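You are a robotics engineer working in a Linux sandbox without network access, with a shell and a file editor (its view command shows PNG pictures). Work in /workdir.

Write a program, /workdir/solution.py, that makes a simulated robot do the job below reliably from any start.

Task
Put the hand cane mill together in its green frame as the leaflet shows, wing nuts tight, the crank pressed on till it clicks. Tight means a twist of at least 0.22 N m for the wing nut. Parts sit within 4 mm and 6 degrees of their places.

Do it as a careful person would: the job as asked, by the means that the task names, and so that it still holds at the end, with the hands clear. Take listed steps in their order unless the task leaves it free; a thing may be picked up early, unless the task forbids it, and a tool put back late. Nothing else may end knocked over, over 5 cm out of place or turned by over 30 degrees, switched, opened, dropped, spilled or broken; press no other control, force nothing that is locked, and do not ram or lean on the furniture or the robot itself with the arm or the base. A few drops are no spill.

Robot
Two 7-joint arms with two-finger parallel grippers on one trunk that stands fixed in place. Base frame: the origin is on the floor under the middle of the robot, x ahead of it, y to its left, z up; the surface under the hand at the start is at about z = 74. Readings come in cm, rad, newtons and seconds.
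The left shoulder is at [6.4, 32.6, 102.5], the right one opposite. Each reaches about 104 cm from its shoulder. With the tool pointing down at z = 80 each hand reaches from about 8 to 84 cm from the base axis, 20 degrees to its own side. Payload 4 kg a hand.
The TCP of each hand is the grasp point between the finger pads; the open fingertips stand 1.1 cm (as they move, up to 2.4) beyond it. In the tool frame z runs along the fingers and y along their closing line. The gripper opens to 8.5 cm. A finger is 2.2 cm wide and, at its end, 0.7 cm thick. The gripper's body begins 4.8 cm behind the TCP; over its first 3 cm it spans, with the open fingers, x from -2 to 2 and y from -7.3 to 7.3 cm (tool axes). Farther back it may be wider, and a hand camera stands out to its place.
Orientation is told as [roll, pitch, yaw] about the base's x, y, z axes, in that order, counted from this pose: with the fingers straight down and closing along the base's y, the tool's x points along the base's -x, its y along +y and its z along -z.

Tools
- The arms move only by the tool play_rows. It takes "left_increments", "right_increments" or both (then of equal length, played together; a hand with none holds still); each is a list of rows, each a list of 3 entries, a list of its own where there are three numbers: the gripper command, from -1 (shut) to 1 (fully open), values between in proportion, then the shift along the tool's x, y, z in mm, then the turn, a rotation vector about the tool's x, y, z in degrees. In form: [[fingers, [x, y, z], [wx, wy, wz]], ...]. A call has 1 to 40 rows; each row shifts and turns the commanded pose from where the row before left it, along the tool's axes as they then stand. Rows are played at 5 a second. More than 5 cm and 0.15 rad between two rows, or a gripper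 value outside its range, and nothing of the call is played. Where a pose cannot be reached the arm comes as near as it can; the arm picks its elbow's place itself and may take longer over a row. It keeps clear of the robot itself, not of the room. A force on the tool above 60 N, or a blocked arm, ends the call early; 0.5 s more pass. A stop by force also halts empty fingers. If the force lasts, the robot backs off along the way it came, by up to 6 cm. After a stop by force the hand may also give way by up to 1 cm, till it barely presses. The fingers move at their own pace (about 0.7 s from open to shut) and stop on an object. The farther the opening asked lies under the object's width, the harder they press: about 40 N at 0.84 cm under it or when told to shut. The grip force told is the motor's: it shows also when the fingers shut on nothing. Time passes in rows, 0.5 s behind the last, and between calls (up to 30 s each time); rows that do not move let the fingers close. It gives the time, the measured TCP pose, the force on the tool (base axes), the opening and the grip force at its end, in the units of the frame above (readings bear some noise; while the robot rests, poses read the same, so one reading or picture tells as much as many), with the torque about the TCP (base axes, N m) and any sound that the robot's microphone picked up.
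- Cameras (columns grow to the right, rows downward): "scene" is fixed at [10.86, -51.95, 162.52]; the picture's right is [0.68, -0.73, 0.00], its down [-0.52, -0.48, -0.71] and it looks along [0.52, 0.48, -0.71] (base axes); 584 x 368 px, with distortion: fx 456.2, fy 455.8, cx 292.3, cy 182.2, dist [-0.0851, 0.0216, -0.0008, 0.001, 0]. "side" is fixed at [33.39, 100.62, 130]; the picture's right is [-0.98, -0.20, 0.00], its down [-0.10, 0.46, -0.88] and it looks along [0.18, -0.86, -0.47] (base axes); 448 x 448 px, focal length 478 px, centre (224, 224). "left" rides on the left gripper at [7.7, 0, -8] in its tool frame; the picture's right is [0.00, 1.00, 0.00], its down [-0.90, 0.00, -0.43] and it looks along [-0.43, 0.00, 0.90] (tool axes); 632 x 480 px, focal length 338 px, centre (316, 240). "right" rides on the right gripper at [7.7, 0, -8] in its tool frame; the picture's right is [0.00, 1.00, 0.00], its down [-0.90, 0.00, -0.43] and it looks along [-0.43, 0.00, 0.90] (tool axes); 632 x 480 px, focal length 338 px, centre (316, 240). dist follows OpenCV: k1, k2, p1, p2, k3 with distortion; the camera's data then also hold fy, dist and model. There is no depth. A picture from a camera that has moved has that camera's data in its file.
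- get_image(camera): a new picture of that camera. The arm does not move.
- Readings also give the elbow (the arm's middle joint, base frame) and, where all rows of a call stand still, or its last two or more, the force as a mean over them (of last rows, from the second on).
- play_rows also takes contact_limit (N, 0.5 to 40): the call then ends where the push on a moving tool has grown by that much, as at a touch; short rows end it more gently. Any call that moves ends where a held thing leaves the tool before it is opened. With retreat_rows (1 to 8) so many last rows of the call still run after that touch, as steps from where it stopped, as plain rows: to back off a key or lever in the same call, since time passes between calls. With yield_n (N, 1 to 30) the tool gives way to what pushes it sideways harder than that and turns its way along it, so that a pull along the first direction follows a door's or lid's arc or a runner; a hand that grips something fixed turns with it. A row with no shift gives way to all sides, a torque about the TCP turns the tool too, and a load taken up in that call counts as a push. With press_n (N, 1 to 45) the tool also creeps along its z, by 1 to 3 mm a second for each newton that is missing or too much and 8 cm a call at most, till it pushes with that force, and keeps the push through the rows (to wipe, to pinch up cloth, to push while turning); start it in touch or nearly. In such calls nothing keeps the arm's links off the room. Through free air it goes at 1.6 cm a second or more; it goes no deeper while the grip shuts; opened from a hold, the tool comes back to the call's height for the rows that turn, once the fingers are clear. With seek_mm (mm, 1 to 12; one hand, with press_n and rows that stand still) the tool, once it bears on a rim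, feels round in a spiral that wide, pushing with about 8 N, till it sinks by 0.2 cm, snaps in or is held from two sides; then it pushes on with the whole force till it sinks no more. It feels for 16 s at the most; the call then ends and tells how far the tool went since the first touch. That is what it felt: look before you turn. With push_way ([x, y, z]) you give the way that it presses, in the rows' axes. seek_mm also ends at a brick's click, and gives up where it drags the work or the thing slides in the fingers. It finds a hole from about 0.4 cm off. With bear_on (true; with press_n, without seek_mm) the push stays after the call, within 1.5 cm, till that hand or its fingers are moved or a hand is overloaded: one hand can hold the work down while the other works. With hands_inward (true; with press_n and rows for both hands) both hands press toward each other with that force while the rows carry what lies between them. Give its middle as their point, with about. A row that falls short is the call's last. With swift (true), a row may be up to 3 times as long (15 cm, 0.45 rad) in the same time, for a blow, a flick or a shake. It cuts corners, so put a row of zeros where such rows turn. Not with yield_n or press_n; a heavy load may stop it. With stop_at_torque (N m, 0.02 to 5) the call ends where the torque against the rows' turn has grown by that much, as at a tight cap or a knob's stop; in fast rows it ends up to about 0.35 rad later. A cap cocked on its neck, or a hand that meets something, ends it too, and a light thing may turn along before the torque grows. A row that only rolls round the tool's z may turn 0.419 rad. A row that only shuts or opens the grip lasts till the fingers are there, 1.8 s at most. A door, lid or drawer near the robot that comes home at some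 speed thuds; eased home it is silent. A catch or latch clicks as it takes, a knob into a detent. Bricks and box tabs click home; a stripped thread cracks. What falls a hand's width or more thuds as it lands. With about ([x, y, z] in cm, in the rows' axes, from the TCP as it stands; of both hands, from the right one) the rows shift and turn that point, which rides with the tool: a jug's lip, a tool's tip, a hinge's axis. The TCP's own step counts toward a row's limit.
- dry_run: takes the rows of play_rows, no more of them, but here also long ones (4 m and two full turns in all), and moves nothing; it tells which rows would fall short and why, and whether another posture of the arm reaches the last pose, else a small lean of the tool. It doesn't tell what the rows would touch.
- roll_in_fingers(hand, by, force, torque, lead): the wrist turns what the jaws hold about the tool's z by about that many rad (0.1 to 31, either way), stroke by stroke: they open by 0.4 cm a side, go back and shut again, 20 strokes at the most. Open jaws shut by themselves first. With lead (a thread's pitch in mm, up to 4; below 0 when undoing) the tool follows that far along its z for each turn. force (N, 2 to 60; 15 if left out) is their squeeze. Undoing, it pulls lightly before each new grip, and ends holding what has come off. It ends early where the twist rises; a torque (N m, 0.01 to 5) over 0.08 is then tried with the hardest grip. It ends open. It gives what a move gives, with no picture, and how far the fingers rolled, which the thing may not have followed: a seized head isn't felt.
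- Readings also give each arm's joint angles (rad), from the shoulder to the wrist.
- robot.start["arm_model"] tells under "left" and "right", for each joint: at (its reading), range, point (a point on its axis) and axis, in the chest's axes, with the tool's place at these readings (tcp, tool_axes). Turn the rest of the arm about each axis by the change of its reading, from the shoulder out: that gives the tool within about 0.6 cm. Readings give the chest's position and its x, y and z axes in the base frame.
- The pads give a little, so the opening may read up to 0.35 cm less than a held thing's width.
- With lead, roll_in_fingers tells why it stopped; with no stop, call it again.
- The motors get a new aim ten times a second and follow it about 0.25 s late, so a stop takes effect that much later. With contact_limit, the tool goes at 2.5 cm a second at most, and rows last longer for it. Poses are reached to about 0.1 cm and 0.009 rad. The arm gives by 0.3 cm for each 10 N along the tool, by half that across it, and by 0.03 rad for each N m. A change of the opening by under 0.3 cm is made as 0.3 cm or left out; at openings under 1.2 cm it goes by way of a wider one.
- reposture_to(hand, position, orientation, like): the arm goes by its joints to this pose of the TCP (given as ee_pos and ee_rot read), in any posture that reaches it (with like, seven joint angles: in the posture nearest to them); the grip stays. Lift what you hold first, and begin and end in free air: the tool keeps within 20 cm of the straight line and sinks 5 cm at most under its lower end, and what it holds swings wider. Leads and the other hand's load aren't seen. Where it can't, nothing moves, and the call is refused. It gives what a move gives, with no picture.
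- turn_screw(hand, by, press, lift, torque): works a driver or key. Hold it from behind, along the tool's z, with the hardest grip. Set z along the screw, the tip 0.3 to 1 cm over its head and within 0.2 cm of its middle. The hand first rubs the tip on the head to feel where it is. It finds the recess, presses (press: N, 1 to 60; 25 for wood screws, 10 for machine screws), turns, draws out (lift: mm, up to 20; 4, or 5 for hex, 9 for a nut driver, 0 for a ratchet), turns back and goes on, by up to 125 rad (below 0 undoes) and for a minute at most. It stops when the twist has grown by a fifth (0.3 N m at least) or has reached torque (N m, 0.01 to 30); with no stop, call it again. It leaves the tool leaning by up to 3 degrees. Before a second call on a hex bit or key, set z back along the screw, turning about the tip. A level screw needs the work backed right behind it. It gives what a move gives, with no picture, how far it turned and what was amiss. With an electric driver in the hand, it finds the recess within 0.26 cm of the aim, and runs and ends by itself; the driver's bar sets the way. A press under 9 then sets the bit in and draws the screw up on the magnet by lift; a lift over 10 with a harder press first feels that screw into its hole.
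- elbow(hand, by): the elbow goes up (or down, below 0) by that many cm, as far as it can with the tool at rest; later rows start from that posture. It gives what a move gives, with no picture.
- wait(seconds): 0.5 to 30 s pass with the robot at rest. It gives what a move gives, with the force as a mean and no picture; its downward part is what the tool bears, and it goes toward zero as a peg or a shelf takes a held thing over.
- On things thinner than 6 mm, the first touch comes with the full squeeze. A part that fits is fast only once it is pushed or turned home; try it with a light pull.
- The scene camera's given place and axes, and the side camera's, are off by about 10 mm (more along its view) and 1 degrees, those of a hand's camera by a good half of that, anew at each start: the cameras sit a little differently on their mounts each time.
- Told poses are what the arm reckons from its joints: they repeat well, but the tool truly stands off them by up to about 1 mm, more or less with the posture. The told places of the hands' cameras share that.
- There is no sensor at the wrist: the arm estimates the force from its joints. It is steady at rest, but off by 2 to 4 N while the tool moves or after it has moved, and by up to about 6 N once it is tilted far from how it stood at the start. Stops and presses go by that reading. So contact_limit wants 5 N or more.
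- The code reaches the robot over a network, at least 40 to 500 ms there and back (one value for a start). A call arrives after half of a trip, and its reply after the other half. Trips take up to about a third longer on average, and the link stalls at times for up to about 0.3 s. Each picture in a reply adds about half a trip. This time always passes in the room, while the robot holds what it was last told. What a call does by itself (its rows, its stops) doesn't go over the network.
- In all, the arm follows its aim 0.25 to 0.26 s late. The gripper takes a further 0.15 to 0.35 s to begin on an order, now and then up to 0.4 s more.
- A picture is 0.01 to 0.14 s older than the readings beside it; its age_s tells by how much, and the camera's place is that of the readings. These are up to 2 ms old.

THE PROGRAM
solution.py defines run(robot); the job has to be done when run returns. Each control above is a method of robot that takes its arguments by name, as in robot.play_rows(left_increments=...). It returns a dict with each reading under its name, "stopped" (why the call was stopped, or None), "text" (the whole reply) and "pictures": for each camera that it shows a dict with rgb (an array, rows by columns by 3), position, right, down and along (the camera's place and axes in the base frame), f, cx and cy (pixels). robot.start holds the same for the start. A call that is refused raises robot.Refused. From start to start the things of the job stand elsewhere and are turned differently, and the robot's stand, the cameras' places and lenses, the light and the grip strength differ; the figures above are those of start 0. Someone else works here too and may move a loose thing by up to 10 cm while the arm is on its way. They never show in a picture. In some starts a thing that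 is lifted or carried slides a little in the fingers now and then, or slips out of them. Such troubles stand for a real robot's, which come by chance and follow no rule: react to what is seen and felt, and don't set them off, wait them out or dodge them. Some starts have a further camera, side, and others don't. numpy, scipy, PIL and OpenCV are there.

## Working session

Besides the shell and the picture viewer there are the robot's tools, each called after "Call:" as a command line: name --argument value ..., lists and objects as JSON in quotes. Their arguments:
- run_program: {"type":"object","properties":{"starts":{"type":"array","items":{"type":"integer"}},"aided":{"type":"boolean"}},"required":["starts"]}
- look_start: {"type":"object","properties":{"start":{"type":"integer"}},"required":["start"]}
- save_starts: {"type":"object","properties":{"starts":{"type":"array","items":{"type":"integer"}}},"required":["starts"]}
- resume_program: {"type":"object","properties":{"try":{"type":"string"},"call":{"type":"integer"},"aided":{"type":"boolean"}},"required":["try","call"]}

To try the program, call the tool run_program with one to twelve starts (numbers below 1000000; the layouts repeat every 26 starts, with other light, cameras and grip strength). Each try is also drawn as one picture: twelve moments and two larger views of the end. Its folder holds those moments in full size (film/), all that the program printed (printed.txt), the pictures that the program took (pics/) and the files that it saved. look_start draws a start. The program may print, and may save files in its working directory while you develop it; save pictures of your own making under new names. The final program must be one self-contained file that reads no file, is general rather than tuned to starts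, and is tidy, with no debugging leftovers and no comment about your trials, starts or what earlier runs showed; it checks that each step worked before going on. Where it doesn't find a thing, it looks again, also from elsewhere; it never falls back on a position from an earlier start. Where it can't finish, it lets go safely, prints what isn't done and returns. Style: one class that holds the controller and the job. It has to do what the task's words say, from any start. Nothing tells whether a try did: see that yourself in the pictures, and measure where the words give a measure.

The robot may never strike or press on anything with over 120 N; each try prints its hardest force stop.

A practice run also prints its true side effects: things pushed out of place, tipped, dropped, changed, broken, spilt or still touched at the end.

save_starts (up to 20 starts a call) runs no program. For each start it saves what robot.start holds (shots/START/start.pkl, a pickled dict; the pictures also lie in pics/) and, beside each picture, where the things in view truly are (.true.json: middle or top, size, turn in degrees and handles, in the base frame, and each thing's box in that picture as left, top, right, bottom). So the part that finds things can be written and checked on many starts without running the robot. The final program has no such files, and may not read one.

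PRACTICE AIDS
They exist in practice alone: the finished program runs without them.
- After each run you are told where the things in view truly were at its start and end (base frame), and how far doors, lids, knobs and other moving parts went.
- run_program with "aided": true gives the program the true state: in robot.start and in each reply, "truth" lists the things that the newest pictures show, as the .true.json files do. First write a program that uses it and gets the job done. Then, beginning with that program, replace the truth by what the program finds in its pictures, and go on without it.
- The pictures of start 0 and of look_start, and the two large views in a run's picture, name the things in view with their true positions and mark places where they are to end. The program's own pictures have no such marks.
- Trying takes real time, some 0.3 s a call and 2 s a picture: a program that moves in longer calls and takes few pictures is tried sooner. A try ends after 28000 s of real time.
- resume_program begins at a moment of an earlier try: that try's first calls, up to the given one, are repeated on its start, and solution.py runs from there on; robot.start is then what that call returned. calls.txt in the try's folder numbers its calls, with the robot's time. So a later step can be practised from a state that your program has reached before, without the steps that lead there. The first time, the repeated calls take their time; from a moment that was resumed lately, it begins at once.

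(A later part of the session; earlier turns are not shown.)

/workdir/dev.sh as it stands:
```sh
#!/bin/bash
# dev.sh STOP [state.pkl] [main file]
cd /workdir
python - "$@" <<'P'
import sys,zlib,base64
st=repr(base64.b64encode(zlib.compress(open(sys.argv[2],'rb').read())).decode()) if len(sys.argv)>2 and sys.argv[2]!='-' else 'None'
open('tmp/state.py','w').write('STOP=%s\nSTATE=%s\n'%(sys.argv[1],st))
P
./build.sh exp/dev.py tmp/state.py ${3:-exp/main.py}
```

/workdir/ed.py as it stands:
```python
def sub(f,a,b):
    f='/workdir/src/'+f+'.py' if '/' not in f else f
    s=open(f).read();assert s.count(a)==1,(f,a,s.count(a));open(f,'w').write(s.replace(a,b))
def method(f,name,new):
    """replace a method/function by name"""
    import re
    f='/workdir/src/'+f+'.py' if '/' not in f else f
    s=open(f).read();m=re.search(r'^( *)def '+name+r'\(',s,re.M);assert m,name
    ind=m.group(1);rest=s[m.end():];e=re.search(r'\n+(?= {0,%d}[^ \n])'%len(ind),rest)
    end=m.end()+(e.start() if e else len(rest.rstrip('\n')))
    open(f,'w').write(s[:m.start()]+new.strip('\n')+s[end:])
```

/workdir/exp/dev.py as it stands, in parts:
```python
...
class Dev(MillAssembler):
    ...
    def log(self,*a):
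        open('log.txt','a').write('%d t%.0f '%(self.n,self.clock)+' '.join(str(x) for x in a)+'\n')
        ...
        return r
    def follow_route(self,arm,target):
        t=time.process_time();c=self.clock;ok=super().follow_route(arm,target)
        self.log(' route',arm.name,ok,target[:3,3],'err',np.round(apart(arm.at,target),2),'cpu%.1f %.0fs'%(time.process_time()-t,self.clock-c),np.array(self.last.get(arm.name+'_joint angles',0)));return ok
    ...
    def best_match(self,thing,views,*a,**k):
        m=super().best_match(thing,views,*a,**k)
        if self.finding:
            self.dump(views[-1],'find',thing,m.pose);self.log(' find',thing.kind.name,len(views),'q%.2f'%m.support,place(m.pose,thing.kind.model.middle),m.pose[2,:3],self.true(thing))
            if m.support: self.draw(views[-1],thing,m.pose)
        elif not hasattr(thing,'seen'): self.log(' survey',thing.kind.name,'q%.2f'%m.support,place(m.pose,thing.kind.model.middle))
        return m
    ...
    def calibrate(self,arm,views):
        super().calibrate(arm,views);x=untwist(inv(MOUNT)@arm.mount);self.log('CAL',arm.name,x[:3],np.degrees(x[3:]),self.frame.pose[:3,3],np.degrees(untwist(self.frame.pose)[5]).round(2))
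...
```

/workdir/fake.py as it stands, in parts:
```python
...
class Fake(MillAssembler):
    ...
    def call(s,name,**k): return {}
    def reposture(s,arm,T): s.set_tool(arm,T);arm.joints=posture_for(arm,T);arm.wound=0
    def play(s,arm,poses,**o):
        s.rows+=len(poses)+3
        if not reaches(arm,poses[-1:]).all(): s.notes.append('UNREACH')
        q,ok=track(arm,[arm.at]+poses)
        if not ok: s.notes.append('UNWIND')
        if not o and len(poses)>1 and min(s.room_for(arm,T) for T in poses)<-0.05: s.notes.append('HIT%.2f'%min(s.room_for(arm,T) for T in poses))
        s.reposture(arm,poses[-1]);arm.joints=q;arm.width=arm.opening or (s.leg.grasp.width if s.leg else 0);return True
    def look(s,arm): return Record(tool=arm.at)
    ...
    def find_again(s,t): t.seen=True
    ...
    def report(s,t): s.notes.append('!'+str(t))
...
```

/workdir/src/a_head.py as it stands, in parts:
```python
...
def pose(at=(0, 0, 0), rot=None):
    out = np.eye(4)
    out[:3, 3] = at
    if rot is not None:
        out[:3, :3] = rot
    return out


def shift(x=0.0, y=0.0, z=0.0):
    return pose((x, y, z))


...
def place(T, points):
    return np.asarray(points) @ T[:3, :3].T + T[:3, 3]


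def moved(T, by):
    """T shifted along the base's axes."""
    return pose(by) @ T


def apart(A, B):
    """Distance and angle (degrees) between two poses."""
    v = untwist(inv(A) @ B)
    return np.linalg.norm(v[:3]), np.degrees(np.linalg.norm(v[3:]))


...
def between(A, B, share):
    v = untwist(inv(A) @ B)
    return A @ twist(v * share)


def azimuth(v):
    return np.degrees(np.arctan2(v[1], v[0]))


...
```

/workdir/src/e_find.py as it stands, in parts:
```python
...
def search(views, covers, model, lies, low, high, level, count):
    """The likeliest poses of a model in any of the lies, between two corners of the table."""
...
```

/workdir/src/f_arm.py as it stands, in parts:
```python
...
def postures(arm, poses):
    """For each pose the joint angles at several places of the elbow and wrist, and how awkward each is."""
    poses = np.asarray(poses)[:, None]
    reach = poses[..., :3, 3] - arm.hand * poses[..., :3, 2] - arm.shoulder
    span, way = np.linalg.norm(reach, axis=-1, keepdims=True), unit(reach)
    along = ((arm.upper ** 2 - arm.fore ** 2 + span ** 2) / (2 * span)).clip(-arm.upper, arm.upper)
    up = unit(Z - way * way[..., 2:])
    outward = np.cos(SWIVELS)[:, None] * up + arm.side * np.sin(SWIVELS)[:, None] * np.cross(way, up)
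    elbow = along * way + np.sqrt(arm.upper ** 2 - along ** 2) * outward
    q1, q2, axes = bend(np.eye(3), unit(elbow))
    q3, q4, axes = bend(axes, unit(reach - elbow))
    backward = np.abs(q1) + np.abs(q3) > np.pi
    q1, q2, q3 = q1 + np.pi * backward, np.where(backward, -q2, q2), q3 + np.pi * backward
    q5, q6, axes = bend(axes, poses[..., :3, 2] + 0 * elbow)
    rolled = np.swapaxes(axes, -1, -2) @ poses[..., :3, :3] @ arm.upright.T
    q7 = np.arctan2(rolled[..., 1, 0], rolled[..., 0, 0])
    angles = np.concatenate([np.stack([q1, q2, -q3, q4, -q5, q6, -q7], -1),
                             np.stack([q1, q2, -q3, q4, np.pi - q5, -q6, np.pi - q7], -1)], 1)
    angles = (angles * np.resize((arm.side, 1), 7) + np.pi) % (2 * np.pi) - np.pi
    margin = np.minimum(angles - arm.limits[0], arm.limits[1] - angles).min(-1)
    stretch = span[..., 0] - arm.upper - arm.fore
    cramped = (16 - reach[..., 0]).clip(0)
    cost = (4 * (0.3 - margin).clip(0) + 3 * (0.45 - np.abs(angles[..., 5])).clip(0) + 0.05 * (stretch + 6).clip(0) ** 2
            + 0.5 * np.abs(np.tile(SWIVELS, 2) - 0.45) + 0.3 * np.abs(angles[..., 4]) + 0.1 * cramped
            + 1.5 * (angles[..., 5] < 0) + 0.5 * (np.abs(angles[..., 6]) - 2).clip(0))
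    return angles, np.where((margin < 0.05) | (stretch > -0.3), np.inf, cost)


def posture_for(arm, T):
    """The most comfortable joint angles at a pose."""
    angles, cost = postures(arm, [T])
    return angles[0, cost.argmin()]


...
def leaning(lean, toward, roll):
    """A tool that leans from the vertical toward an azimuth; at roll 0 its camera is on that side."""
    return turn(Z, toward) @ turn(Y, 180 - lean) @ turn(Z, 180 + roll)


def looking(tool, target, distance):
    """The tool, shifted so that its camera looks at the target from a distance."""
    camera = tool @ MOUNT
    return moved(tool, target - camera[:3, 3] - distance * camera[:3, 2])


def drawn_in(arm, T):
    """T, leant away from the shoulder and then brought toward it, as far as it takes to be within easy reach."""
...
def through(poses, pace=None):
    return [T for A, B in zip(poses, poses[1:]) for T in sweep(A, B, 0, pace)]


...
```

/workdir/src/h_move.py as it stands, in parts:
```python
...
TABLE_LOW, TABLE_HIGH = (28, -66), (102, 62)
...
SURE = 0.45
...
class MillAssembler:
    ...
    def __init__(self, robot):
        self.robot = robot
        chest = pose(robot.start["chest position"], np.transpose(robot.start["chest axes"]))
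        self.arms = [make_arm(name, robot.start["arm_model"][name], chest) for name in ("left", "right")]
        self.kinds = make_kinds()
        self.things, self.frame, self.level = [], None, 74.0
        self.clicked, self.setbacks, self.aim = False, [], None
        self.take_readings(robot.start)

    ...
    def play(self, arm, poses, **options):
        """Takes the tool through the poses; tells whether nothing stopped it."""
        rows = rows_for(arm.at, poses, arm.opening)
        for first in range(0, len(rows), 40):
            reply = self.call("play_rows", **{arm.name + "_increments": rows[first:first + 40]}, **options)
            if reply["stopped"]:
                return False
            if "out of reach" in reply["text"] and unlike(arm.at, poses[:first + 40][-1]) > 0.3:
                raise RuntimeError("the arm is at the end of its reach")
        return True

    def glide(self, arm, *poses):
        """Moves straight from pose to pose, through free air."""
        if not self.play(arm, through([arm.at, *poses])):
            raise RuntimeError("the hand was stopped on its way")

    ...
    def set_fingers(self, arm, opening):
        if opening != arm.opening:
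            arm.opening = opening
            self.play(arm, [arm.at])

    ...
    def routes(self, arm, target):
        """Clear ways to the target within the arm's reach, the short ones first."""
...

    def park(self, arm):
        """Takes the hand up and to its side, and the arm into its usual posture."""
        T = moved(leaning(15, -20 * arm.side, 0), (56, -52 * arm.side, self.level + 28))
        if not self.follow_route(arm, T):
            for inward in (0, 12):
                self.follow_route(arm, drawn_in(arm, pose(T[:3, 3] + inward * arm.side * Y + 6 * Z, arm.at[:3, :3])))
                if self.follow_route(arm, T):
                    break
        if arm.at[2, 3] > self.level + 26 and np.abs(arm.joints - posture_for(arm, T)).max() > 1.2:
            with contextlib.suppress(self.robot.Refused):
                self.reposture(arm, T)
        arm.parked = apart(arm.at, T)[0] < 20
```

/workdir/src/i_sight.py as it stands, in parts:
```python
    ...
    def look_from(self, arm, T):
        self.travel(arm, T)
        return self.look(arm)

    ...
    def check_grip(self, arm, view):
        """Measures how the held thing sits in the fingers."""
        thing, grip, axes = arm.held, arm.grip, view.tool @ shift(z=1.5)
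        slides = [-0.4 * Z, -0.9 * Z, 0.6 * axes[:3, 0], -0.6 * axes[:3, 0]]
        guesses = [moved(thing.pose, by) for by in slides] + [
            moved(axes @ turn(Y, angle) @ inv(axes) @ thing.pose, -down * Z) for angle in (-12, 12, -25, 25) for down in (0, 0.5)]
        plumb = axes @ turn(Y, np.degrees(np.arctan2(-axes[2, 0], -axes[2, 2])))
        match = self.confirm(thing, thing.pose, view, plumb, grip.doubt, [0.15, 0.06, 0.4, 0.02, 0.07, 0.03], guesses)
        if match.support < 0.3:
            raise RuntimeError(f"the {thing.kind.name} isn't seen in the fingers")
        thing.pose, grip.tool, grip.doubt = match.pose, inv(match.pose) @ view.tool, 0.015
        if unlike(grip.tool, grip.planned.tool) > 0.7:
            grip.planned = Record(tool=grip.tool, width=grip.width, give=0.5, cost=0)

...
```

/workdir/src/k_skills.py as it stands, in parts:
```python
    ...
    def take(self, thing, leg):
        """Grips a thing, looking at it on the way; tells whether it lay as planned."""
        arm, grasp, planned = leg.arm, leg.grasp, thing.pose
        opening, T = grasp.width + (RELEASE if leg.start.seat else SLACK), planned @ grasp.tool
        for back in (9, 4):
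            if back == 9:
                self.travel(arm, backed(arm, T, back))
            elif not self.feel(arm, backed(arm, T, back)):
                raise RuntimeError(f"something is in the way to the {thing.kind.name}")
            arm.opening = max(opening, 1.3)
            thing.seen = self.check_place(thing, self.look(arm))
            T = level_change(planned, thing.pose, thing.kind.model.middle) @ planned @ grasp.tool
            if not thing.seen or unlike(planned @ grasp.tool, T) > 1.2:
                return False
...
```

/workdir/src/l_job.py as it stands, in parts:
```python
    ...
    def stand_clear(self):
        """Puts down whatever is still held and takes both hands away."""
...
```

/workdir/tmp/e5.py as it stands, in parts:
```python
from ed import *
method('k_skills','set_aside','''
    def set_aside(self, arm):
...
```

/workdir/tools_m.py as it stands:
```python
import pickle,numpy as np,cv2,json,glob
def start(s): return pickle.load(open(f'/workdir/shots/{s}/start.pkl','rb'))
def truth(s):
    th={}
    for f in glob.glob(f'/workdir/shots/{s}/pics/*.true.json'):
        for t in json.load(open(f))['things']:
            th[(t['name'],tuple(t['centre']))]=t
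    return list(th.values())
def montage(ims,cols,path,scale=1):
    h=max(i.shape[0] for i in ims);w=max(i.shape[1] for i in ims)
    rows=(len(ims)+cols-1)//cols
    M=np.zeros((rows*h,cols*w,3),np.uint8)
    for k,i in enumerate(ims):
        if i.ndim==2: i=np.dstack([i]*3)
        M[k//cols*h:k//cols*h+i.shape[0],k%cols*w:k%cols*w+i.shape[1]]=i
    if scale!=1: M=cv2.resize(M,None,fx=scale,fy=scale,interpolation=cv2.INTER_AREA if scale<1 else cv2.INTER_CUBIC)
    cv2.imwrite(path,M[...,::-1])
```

```bash
cd /workdir && cat > tmp/e7.py <<'P'
from ed import *
method('h_move','park','''
    def park(self, arm):
        """Takes the hand up and to its side, by way of other poses if need be, and the arm into its usual posture."""
        T = moved(leaning(15, -20 * arm.side, 0), (56, -52 * arm.side, self.level + 28))
        above = np.r_[np.clip(arm.at[0, 3], 48, 70), arm.at[1, 3], self.level + 30]
        plumb = leaning(0, azimuth(arm.at[:3, 1]) + 90, 0)[:3, :3]
        ways = [pose(T[:3, 3] + 6 * Z, arm.at[:3, :3]), pose(above, plumb), pose(T[:3, 3] + 12 * arm.side * Y + 6 * Z, plumb)]
        while not self.follow_route(arm, T) and ways:
            self.follow_route(arm, drawn_in(arm, ways.pop(0)))
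        if arm.at[2, 3] > self.level + 26 and np.abs(arm.joints - posture_for(arm, T)).max() > 1.2:
            with contextlib.suppress(self.robot.Refused):
                self.reposture(arm, T)
        arm.parked = apart(arm.at, T)[0] < 20
''')
sub('f_arm','cramped = (16 - reach[..., 0]).clip(0)','cramped = (16 - reach[..., 0]).clip(0) + 1.5 * (arm.side * reach[..., 1] - 52).clip(0)')
sub('k_skills','''        for back in (9, 4):
''','''        arm.opening = min(arm.opening, max(opening, 1.3))
        for back in (9, 4):
''')
P
python -c "exec(open('tmp/e7.py').read())"; python -c "
from lab import *
T=leaning(0,35,0);print(azimuth(T[:3,1]),azimuth(T[:3,0]))"; export OMP_NUM_THREADS=1;(timeout 500 python stress.py 0 900 > tmp/s1 2>&1 & timeout 500 python stress.py 1150 1900 > tmp/s2 2>&1; wait); cat tmp/s1 tmp/s2 | cut -c1-4 | sort | uniq -c; cat tmp/s1 tmp/s2 | grep -v ^fine | sort -k4 | cut -c1-200
```

```text
-55.0 35.00000000000001
      9 FAIL
    455 fine
      3 odd 
FAIL 138 n16 gear guard up [ 0. -1.  0.] at [ 94. -59.] yc -10.0 free9.0 !no grip takes the gear guard 4s
FAIL 232 n16 gear guard up [ 0. -1.  0.] at [ 95. -57.] yc -10.0 free9.0 !no grip takes the gear guard 4s
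FAIL 212 n0 gear guard up [0. 1. 0.] at [ 96. -39.] yc 10.0 free7.5 !no grip takes the gear guard 4s
FAIL 1225 n11 gear guard up [1. 0. 0.] at [ 88. -23.] yc 5.0 free2.7 !no grip takes the gear guard 5s
odd  1249 n8 juice pan up [0. 1. 0.] at [74. 26.] yc 0.0 free2.7 nudge | l w3.2 c0.0 lean0@0 cam0 | aside[54. 46.] | r w0.1 c10.2 lean60@28 cam28 | HIT-0.54 | l w0.1 c3.5 lean0@0 cam-60 3s
FAIL 1218 n9 short block up [ 0.  0. -1.] at [ 76. -44.] yc 0.0 free1.5 !no grip takes the short block 13s
odd  1361 n23 short block up [1. 0. 0.] at [ 64. -37.] yc 10.0 free0.2 r w2.1 c6.1 lean60@59 cam59 | UNWIND 1s
odd  1312 n0 short roller up [0. 0. 1.] at [51. 40.] yc 10.0 free0.4 nudge | l w7.1 c0.0 lean30@-30 cam150 | aside[38. 13.] | l w4.4 c3.4 lean2@94 cam94 | HIT-0.20 1s
FAIL 32 n22 short roller up [0. 0. 1.] at [67. 23.] yc 10.0 free0.3 !no grip takes the short roller 6s
FAIL 1167 n11 top bridge up [ 0.  0. -1.] at [ 72. -11.] yc 5.0 free1.5 nudge | l w7.1 c0.0 lean50@0 cam0 | !there is no clear way for the hand 25s
FAIL 1221 n7 wing nut up [ 0.2 -1.  -0.2] at [ 97. -16.] yc 10.0 free0.9 !no grip takes the wing nut 7s
FAIL 144 n8 wing nut up [-0.2  1.  -0.2] at [73. -0.] yc 0.0 free0.3 !no grip takes the wing nut 11s
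```

```bash
cd /workdir && cat runs/031*/log.txt runs/030*/log.txt runs/026*/log.txt | python -c "
import sys,re,collections,numpy as np
d=collections.defaultdict(list)
for l in sys.stdin:
    m=re.search(r' (grip|place|SITS) (.*?) (True |False )?q([\d.]+) L(\d+)(.* w ([\d.]+))?',l)
    if m and m[3]!='False ': d[m[1],m[2],round(float(m[7] or 0)) if m[2]=='wing nut' else ''].append(float(m[4]))
    m=re.search(r'  (nut|drift) q([\d.]+)',l)
    if m: d[m[1],'',''].append(float(m[2]))
for k in sorted(d,key=str): print(*k,len(d[k]),np.percentile(d[k],[0,5,50]).round(2),end=' | ')
"
```

```text
SITS crank  3 [0.7  0.7  0.74] | SITS feed chute  4 [0.65 0.67 0.82] | SITS gear guard  9 [0.76 0.78 0.84] | SITS juice pan  12 [0.6  0.62 0.73] | SITS long roller  9 [0.65 0.66 0.68] | SITS pulp strainer  11 [0.74 0.76 0.82] | SITS short block  18 [0.54 0.62 0.69] | SITS short roller  11 [0.61 0.64 0.7 ] | SITS tall block  19 [0.52 0.54 0.65] | SITS top bridge  9 [0.71 0.72 0.76] | SITS wing nut 0 10 [0.37 0.46 0.62] | drift   1054 [0.45 0.69 0.81] | grip crank  19 [0.71 0.74 0.79] | grip feed chute  20 [0.65 0.67 0.8 ] | grip gear guard  67 [0.58 0.73 0.82] | grip juice pan  94 [0.53 0.58 0.72] | grip long roller  44 [0.56 0.6  0.69] | grip pulp strainer  72 [0.6  0.71 0.8 ] | grip short block  97 [0.56 0.61 0.72] | grip short roller  54 [0.49 0.57 0.66] | grip tall block  429 [0.45 0.52 0.61] | grip top bridge  41 [0.37 0.71 0.79] | grip wing nut 0 59 [0.34 0.38 0.47] | grip wing nut 3 37 [0.32 0.45 0.68] | nut   108 [0.34 0.59 0.71] | place crank  9 [0.44 0.56 0.81] | place feed chute  8 [0.78 0.79 0.87] | place gear guard  24 [0.76 0.79 0.84] | place juice pan  26 [0.58 0.66 0.73] | place long roller  19 [0.62 0.65 0.71] | place pulp strainer  27 [0.69 0.74 0.85] | place short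 block  43 [0.62 0.67 0.74] | place short roller  22 [0.66 0.66 0.73] | place tall block  51 [0.58 0.62 0.68] | place top bridge  18 [0.77 0.79 0.85] | place wing nut 0 93 [0.51 0.57 0.65] | 
```

```bash
cd /workdir && cat > tmp/e8.py <<'P'
from ed import *
sub('i_sight','if match.support < 0.3:\n            raise RuntimeError(f"the {thing.kind.name} isn\'t seen in the fingers")','if match.support < (0.25 if thing.kind.name == "wing nut" else 0.35):\n            raise RuntimeError(f"the {thing.kind.name} isn\'t seen in the fingers")')
method('i_sight','survey','''
    def find_frame(self, aside):
        """Finds the frame and calibrates both cameras on it; returns pictures of the whole table."""
        def overhead(arm, x, y):
            return looking(leaning(25, 0, 0), (x - aside, aside - y * arm.side, self.level), 38)

        for arm in self.arms:
            self.reposture(arm, overhead(arm, 46 + aside, 38))
            arm.parked = True
        self.frame = Record(kind=self.kinds["frame"], pose=shift(x=100), fitted=True, seats=[])
        views, places = [], []
        for arm in self.arms:
            own = [self.look(arm)] + [self.look_from(arm, overhead(arm, x, y)) for x, y in ((76, 40), (76, 12), (50, 8))]
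            if not places:
                corners = (TABLE_LOW, TABLE_HIGH) if aside else ((50, -25), (80, 25))
                self.frame.pose = self.best_match(self.frame, own[2:], *corners, self.frame.kind.lies).pose
                self.things = [self.frame]
            middle = place(self.frame.pose, 9 * Z)
            for lean, toward, roll in ((55, 20, 0), (25, 30, 90), (25, 10, -90)):
                own.append(self.look_from(arm, looking(leaning(lean, toward * arm.side, roll * arm.side), middle, 29)))
            self.calibrate(arm, own)
            views, places = views + own, places + [self.frame.pose]
        self.frame.pose = between(*places, 0.5)
        self.level = self.frame.pose[2, 3]
        return views

    def survey(self):
        """Finds everything on the table."""
        for aside in (0, 4, -4):
            try:
                views = self.find_frame(aside)
                break
            except (RuntimeError, self.robot.Refused) as trouble:
                self.report(trouble)
                self.stand_clear()
                self.things = []
        else:
            raise LookupError("the frame can't be found")
        for kind in list(self.kinds.values())[1:]:
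            for _ in range(kind.count):
                thing = Record(kind=kind, pose=shift(x=100), fitted=False, source=None, seats=[])
                match = self.best_match(thing, views, TABLE_LOW, TABLE_HIGH, kind.lies[:2 if kind.name == "wing nut" else 1])
                thing.pose, thing.seen = match.pose, match.support > SURE
                self.things.append(thing)
        for thing in self.things:
            if thing.kind.pinches and not thing.seen:
                try:
                    self.find_again(thing)
                except (LookupError, RuntimeError) as trouble:
                    self.report(trouble)
''')
sub('h_move','''            if reply["stopped"]:
                return False
''','''            if reply["stopped"]:
                self.stop = reply["stopped"].split(";")[0]
                return False
''')
sub('h_move','''        if not self.play(arm, through([arm.at, *poses])):
            raise RuntimeError("the hand was stopped on its way")''','''        if not self.play(arm, through([arm.at, *poses])):
            raise RuntimeError(self.stop)''')
sub('h_move','''                    raise RuntimeError("the hand was stopped on its way")''','''                    raise RuntimeError(self.stop)''')
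sub('h_move','self.clicked, self.setbacks, self.aim = False, [], None','self.clicked, self.stop, self.setbacks, self.aim = False, None, [], None')
sub('exp/dev.py','''    def follow_route(self,arm,target):
        t=''','''    drops=None
    def follow_route(self,arm,target):
        if DROP and arm.held:
            if self.drops is None: self.rng=np.random.default_rng(int(abs(self.frame.pose[0,3])*1e5));self.drops={k for k in range(14) if self.rng.random()<DROP};self.log('DROPS',self.drops)
            path=next(self.routes(arm,target),None)
            if self.k in self.drops and path and self.rng.random()<.8:
                self.drops.remove(self.k);n=min(len(path),int(self.rng.integers(3,12)));self.play(arm,path[:n]);self.log('DROPPED',arm.held.kind.name,arm.held.pose[:3,3])
                self.set_fingers(arm,min(arm.grip.width+.8,8.5));self.call('wait',seconds=1);self.set_fingers(arm,0);raise RuntimeError('dropped')
        t=''')
sub('./dev.sh',"'STOP=%s\\nSTATE=%s\\n'%(sys.argv[1],st)","'DROP=%s\\nSTOP=%s\\nSTATE=%s\\n'%(__import__('os').environ.get('DROP',0),sys.argv[1],st)")
P
python -c "exec(open('tmp/e8.py').read())"; python fake.py 16; DROP=0.3 ./dev.sh 14 -
```

```text
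16 ok  gear guard [array([ 92., -51.])] r w6.2 c8.6 lean45@4 cam4 | r w6.2 c3.6 lean15@-120 cam-120 4s
16 ok  wing nut [array([ 54., -21.])] r w3.4 c16.0 lean1@-138 cam-138 | r w3.4 c10.8 lean1@150 cam-30 | r w0.3 c4.4 lean0@0 cam30 10s
1785 solution.py
```

Call:
run_program --starts '[28,31,42,49,33,36]'

```text
start 28: the program ran to its end; ended at 1112 s after 356 calls; force stops 0; side effects: none; picture: runs/034_start28/film.png
truly, at the start (base frame, cm): juice pan middle [72.0, 13.3, 75.6], turned 81.0 degrees; pulp strainer middle [73.7, 28.8, 75.4], turned -69.0 degrees; short roller middle [58.9, 26.8, 77.6], turned -170.0 degrees; long roller middle [51.1, 24.0, 77.6], turned -170.0 degrees; tall bearing block middle [36.5, -17.0, 76.3], turned -152.0 degrees; short bearing block middle [42.5, -45.3, 75.6], turned -50.0 degrees; tall bearing block middle [54.7, -42.1, 76.3], turned -32.0 degrees; short bearing block middle [45.5, -11.0, 75.6], turned 47.0 degrees; gear guard middle [75.1, -16.2, 79.5], turned 103.0 degrees; top bridge middle [38.9, -27.3, 75.3], turned 22.0 degrees; feed chute middle [88.6, -48.6, 75.0], turned -99.0 degrees; wing nut middle [53.1, -8.6, 74.6], turned -103.0 degrees; wing nut middle [59.1, -28.5, 74.6], turned 96.0 degrees; mill crank middle [68.2, -38.8, 75.2], turned 2.0 degrees; roller rest middle [55.0, 25.3, 75.9], turned -80.0 degrees
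truly, at the end (base frame, cm): juice pan middle [62.7, -5.0, 76.6], turned 90.0 degrees; pulp strainer middle [62.8, -5.0, 78.6], turned -89.0 degrees; short roller middle [64.0, -4.2, 82.5], turned 0.0 degrees; long roller middle [51.1, 24.0, 77.6], turned -170.0 degrees; tall bearing block middle [27.3, 6.2, 76.3], turned -157.0 degrees; short bearing block middle [42.5, -45.3, 75.6], turned -50.0 degrees; tall bearing block middle [54.7, -42.1, 76.3], turned -32.0 degrees; short bearing block middle [45.5, -11.0, 75.6], turned 47.0 degrees; gear guard middle [75.1, -16.2, 79.5], turned 103.0 degrees; top bridge middle [38.9, -27.3, 75.3], turned 22.0 degrees; feed chute middle [88.6, -48.6, 75.0], turned -99.0 degrees; wing nut middle [53.1, -8.6, 74.6], turned -103.0 degrees; wing nut middle [59.1, -28.5, 74.6], turned 96.0 degrees; mill crank middle [68.2, -38.8, 75.2], turned 2.0 degrees; roller rest middle [55.0, 25.3, 75.9], turned -80.0 degrees
59 dropped
165 dropped
220 no grip takes the tall block
243 no grip takes the tall block
266 no grip takes the tall block
278 no grip takes the tall block
285 no grip takes the tall block
292 no grip takes the tall block
302 no grip takes the tall block
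312 no grip takes the tall block
322 no grip takes the tall block
332 no grip takes the tall block
342 no grip takes the tall block
352 no grip takes the tall block
LookupError("the tall block isn't in its place")
k 3 n 356

start 31: the program ran to its end; ended at 1452 s after 733 calls; force stops 0; side effects: none; picture: runs/034_start31/film.png
truly, at the start (base frame, cm): juice pan middle [76.4, 14.6, 75.6], turned 8.0 degrees; pulp strainer middle [77.6, 35.8, 75.4], turned 85.0 degrees; short roller middle [50.7, 27.9, 77.6], turned -157.0 degrees; long roller middle [43.7, 23.4, 77.6], turned -157.0 degrees; tall bearing block middle [54.7, -37.2, 76.3], turned -55.0 degrees; short bearing block middle [55.5, -13.2, 75.6], turned 122.0 degrees; tall bearing block middle [49.3, -10.3, 76.3], turned -131.0 degrees; short bearing block middle [46.7, -26.6, 75.6], turned 95.0 degrees; gear guard middle [70.3, -50.2, 79.5], turned 167.0 degrees; top bridge middle [71.3, -18.2, 75.3], turned -168.0 degrees; feed chute middle [83.9, -45.9, 75.0], turned -110.0 degrees; wing nut middle [52.1, -0.5, 74.6], turned 138.0 degrees; wing nut middle [34.2, -29.5, 74.6], turned 102.0 degrees; mill crank middle [56.4, -28.0, 75.2], turned -14.0 degrees; roller rest middle [47.2, 25.5, 75.9], turned -67.0 degrees
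truly, at the end (base frame, cm): juice pan middle [62.9, 0.1, 76.6], turned -90.0 degrees; pulp strainer middle [62.8, 0.0, 78.6], turned 90.0 degrees; short roller middle [64.0, 0.8, 82.5], turned -180.0 degrees; long roller middle [64.0, -0.4, 87.1], turned -180.0 degrees; tall bearing block middle [64.0, -5.5, 84.8], turned -90.0 degrees; short bearing block middle [64.0, 5.7, 88.8], turned -90.0 degrees; tall bearing block middle [64.0, 5.7, 84.8], turned 90.0 degrees; short bearing block middle [64.0, -5.5, 88.8], turned 90.0 degrees; gear guard middle [64.0, 9.1, 84.7], turned -90.0 degrees; top bridge middle [64.0, 0.1, 91.8], turned -90.0 degrees; feed chute middle [58.3, 0.0, 85.0], turned -90.0 degrees; wing nut middle [65.9, 5.6, 92.3], turned -44.0 degrees; wing nut middle [62.1, -5.6, 92.3], turned -42.0 degrees; mill crank middle [64.2, -11.9, 82.9], turned 1.0 degrees; roller rest middle [47.2, 25.5, 75.9], turned -67.0 degrees
132 dropped
362 dropped
515 dropped
663 dropped
DONE
k 14 n 733

start 42: the program ran to its end; ended at 1321 s after 771 calls; force stops 0; side effects: none; picture: runs/034_start42/film.png
truly, at the start (base frame, cm): juice pan middle [71.3, 6.7, 75.6], turned 1.0 degrees; pulp strainer middle [80.4, 29.8, 75.4], turned 19.0 degrees; short roller middle [60.5, 17.2, 77.6], turned 177.0 degrees; long roller middle [52.3, 16.2, 77.6], turned 177.0 degrees; tall bearing block middle [46.3, -4.2, 76.3], turned -104.0 degrees; short bearing block middle [72.8, -21.8, 75.6], turned 161.0 degrees; tall bearing block middle [46.3, -49.3, 76.3], turned -84.0 degrees; short bearing block middle [41.8, -25.1, 75.6], turned -7.0 degrees; gear guard middle [91.5, -50.8, 79.5], turned 4.0 degrees; top bridge middle [69.0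, -35.6, 75.3], turned -85.0 degrees; feed chute middle [81.2, -38.9, 75.0], turned -111.0 degrees; wing nut middle [54.1, -21.4, 74.6], turned 132.0 degrees; wing nut middle [59.8, -26.0, 74.6], turned -90.0 degrees; mill crank middle [60.4, -52.4, 75.2], turned -3.0 degrees; roller rest middle [56.3, 16.6, 75.9], turned -93.0 degrees
truly, at the end (base frame, cm): juice pan middle [62.8, -10.0, 76.6], turned 90.0 degrees; pulp strainer middle [62.8, -10.1, 78.6], turned -90.0 degrees; short roller middle [64.0, -9.2, 82.5], turned -180.0 degrees; long roller middle [64.0, -10.4, 87.1], turned -180.0 degrees; tall bearing block middle [64.0, -4.3, 84.8], turned 90.0 degrees; short bearing block middle [64.0, -4.3, 88.8], turned 90.0 degrees; tall bearing block middle [64.0, -15.5, 84.8], turned -90.0 degrees; short bearing block middle [64.0, -15.5, 88.8], turned -90.0 degrees; gear guard middle [64.0, -1.0, 84.7], turned -90.0 degrees; top bridge middle [64.1, -10.0, 91.8], turned -89.0 degrees; feed chute middle [58.3, -10.0, 85.0], turned -90.0 degrees; wing nut middle [65.9, -4.4, 92.3], turned 129.0 degrees; wing nut middle [62.1, -15.6, 92.3], turned -40.0 degrees; mill crank middle [64.0, -21.9, 82.9], turned 179.0 degrees; roller rest middle [56.3, 16.6, 75.9], turned -93.0 degrees
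59 dropped
315 the fingers missed the top bridge
343 dropped
439 stopped in row 5 (right hand): the held thing left the tool
582 stopped in row 12 (right hand): the held thing left the tool
DONE
k 14 n 771

start 49: the program ran to its end; ended at 1432 s after 862 calls; force stops 0; side effects: none; picture: runs/034_start49/film.png
truly, at the start (base frame, cm): juice pan middle [74.6, 28.4, 75.6], turned -175.0 degrees; pulp strainer middle [91.3, 44.5, 75.4], turned -104.0 degrees; short roller middle [60.3, 37.6, 77.6], turned -155.0 degrees; long roller middle [53.4, 32.9, 77.6], turned -155.0 degrees; tall bearing block middle [52.6, 6.2, 76.3], turned 151.0 degrees; short bearing block middle [59.4, -33.0, 75.6], turned 2.0 degrees; tall bearing block middle [53.2, -32.6, 76.3], turned -115.0 degrees; short bearing block middle [53.7, -13.1, 75.6], turned -142.0 degrees; gear guard middle [69.2, -33.5, 79.5], turned 96.0 degrees; top bridge middle [68.1, -45.1, 75.3], turned -173.0 degrees; feed chute middle [94.4, -25.1, 75.0], turned -170.0 degrees; wing nut middle [55.4, 19.5, 74.6], turned 151.0 degrees; wing nut middle [80.1, -21.2, 74.6], turned 105.0 degrees; mill crank middle [63.3, -24.2, 75.2], turned 10.0 degrees; roller rest middle [56.9, 35.1, 75.9], turned -65.0 degrees
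truly, at the end (base frame, cm): juice pan middle [62.8, 10.0, 76.6], turned -91.0 degrees; pulp strainer middle [62.8, 10.1, 78.6], turned 90.0 degrees; short roller middle [64.0, 10.8, 82.5], turned -180.0 degrees; long roller middle [64.0, 9.6, 87.1], turned 0.0 degrees; tall bearing block middle [64.0, 15.7, 84.8], turned 90.0 degrees; short bearing block middle [64.0, 4.5, 88.8], turned -90.0 degrees; tall bearing block middle [64.0, 4.5, 84.8], turned 90.0 degrees; short bearing block middle [64.0, 15.7, 88.8], turned -90.0 degrees; gear guard middle [64.0, 19.1, 84.7], turned -90.0 degrees; top bridge middle [64.0, 10.1, 91.8], turned -90.0 degrees; feed chute middle [58.2, 10.1, 85.0], turned -90.0 degrees; wing nut middle [65.9, 15.6, 92.3], turned -45.0 degrees; wing nut middle [62.1, 4.4, 92.3], turned 133.0 degrees; mill crank middle [64.0, -1.9, 82.9], turned 2.0 degrees; roller rest middle [56.9, 35.2, 75.9], turned -65.0 degrees
83 stopped in row 9 (left hand): the held thing left the tool
121 the part doesn't come up
140 the pulp strainer touched something on its way in
169 stopped in row 3 (left hand): the held thing left the tool
292 dropped
725 dropped
782 the feed chute doesn't go in
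815 dropped
DONE
k 14 n 862

start 33: the program ran to its end; ended at 1450 s after 837 calls; force stops 0; side effects: none; picture: runs/034_start33/film.png
truly, at the start (base frame, cm): juice pan middle [76.5, 37.5, 75.6], turned 78.0 degrees; pulp strainer middle [40.7, 41.1, 75.4], turned -169.0 degrees; short roller middle [63.4, 38.7, 77.6], turned -175.0 degrees; long roller middle [55.3, 36.6, 77.6], turned -175.0 degrees; tall bearing block middle [62.5, -22.2, 76.3], turned 51.0 degrees; short bearing block middle [41.6, -30.1, 75.6], turned 144.0 degrees; tall bearing block middle [49.4, 21.3, 76.3], turned -149.0 degrees; short bearing block middle [64.8, -32.9, 75.6], turned 37.0 degrees; gear guard middle [70.6, -41.8, 79.5], turned 123.0 degrees; top bridge middle [76.3, -0.5, 75.3], turned 55.0 degrees; feed chute middle [48.0, -4.7, 75.0], turned 2.0 degrees; wing nut middle [63.1, -8.8, 74.6], turned 120.0 degrees; wing nut middle [87.4, -22.7, 74.6], turned 73.0 degrees; mill crank middle [73.6, -22.8, 75.2], turned -20.0 degrees; roller rest middle [59.3, 37.6, 75.9], turned -85.0 degrees
truly, at the end (base frame, cm): juice pan middle [62.8, 10.0, 76.6], turned 89.0 degrees; pulp strainer middle [62.8, 10.0, 78.6], turned 91.0 degrees; short roller middle [64.0, 10.7, 82.5], turned 0.0 degrees; long roller middle [64.0, 9.5, 87.1], turned -180.0 degrees; tall bearing block middle [64.0, 4.5, 84.8], turned 90.0 degrees; short bearing block middle [64.0, 4.4, 88.8], turned -89.0 degrees; tall bearing block middle [64.0, 15.7, 84.8], turned 90.0 degrees; short bearing block middle [64.0, 15.6, 88.8], turned 90.0 degrees; gear guard middle [64.1, 19.0, 84.7], turned -90.0 degrees; top bridge middle [64.0, 9.9, 91.8], turned 90.0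 degrees; feed chute middle [58.2, 9.9, 85.0], turned -90.0 degrees; wing nut middle [62.1, 4.4, 92.3], turned 128.0 degrees; mill crank middle [64.1, -2.0, 82.9], turned 2.0 degrees; roller rest middle [62.0, 37.6, 75.9], turned -86.0 degrees
57 stopped in row 5 (left hand): the held thing left the tool
140 stopped in row 6 (left hand): the held thing left the tool
190 stopped in row 5 (left hand): the held thing left the tool
260 the tall block isn't seen in the fingers
387 dropped
602 no grip takes the wing nut
615 no grip takes the wing nut
DONE
k 14 n 837

start 36: the program ran to its end; ended at 1083 s after 519 calls; force stops 0; side effects: none; picture: runs/034_start36/film.png
truly, at the start (base frame, cm): juice pan middle [75.3, 26.8, 75.6], turned 177.0 degrees; pulp strainer middle [74.6, 52.7, 75.4], turned -86.0 degrees; short roller middle [57.4, 35.3, 77.6], turned 169.0 degrees; long roller middle [49.1, 35.5, 77.6], turned 169.0 degrees; tall bearing block middle [76.2, -13.9, 76.3], turned 70.0 degrees; short bearing block middle [73.4, -6.0, 75.6], turned -70.0 degrees; tall bearing block middle [46.1, 7.3, 76.3], turned 58.0 degrees; short bearing block middle [39.0, -17.7, 75.6], turned -26.0 degrees; gear guard middle [72.7, -39.7, 79.5], turned -158.0 degrees; top bridge middle [60.0, -12.3, 75.3], turned -142.0 degrees; feed chute middle [77.4, 7.1, 75.0], turned 98.0 degrees; wing nut middle [58.5, -37.4, 74.6], turned 99.0 degrees; wing nut middle [81.8, -30.4, 74.6], turned -147.0 degrees; mill crank middle [70.7, -27.7, 75.2], turned -4.0 degrees; roller rest middle [53.1, 35.3, 75.9], turned -101.0 degrees
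truly, at the end (base frame, cm): juice pan middle [62.8, 10.0, 76.6], turned 90.0 degrees; pulp strainer middle [62.9, 9.9, 78.6], turned -90.0 degrees; short roller middle [64.0, 10.8, 87.1], turned 180.0 degrees; long roller middle [64.0, 9.4, 82.5], turned -180.0 degrees; tall bearing block middle [64.0, 4.5, 84.8], turned -90.0 degrees; short bearing block middle [64.0, 15.6, 88.8], turned -91.0 degrees; tall bearing block middle [64.0, 15.6, 84.8], turned 90.0 degrees; short bearing block middle [64.0, 4.4, 88.8], turned 90.0 degrees; gear guard middle [64.0, 19.1, 84.7], turned -90.0 degrees; top bridge middle [64.1, 10.1, 91.8], turned 90.0 degrees; feed chute middle [77.4, 7.1, 75.0], turned 98.0 degrees; wing nut middle [58.5, -37.4, 74.6], turned 99.0 degrees; wing nut middle [78.0, -32.4, 74.6], turned 18.0 degrees; mill crank middle [70.7, -27.7, 75.2], turned -4.0 degrees; roller rest middle [53.2, 35.3, 75.9], turned -101.0 degrees
166 dropped
270 dropped
393 dropped
405 no grip takes the wing nut
415 no grip takes the wing nut
425 no grip takes the wing nut
435 no grip takes the wing nut
445 no grip takes the wing nut
455 no grip takes the wing nut
465 no grip takes the wing nut
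475 no grip takes the wing nut
485 no grip takes the wing nut
495 no grip takes the wing nut
505 no grip takes the wing nut
515 no grip takes the wing nut
LookupError("the wing nut isn't in its place")
k 10 n 519
```

```bash
cd /workdir; ls; wc -l src/*; ls runs | tail -8
```

```text
__pycache__
build.sh
det.py
dev.sh
ed.py
exp
fake.py
lab.py
old
ov.py
pics
plantest.py
runs
shots
solution.py
src
start0
stress.py
tmp
tools_ba.py
tools_fit.py
tools_g.py
tools_m.py
tools_r.py
   88 src/a_head.py
  102 src/b_model.py
  126 src/c_shapes.py
  114 src/d_see.py
  103 src/e_find.py
  123 src/f_arm.py
  158 src/g_kinds.py
  163 src/h_move.py
  223 src/i_sight.py
  132 src/j_plan.py
  208 src/k_skills.py
  111 src/l_job.py
    4 src/z_run.py
 1655 total
033_start5
033_start8
034_start28
034_start31
034_start33
034_start36
034_start42
034_start49
```

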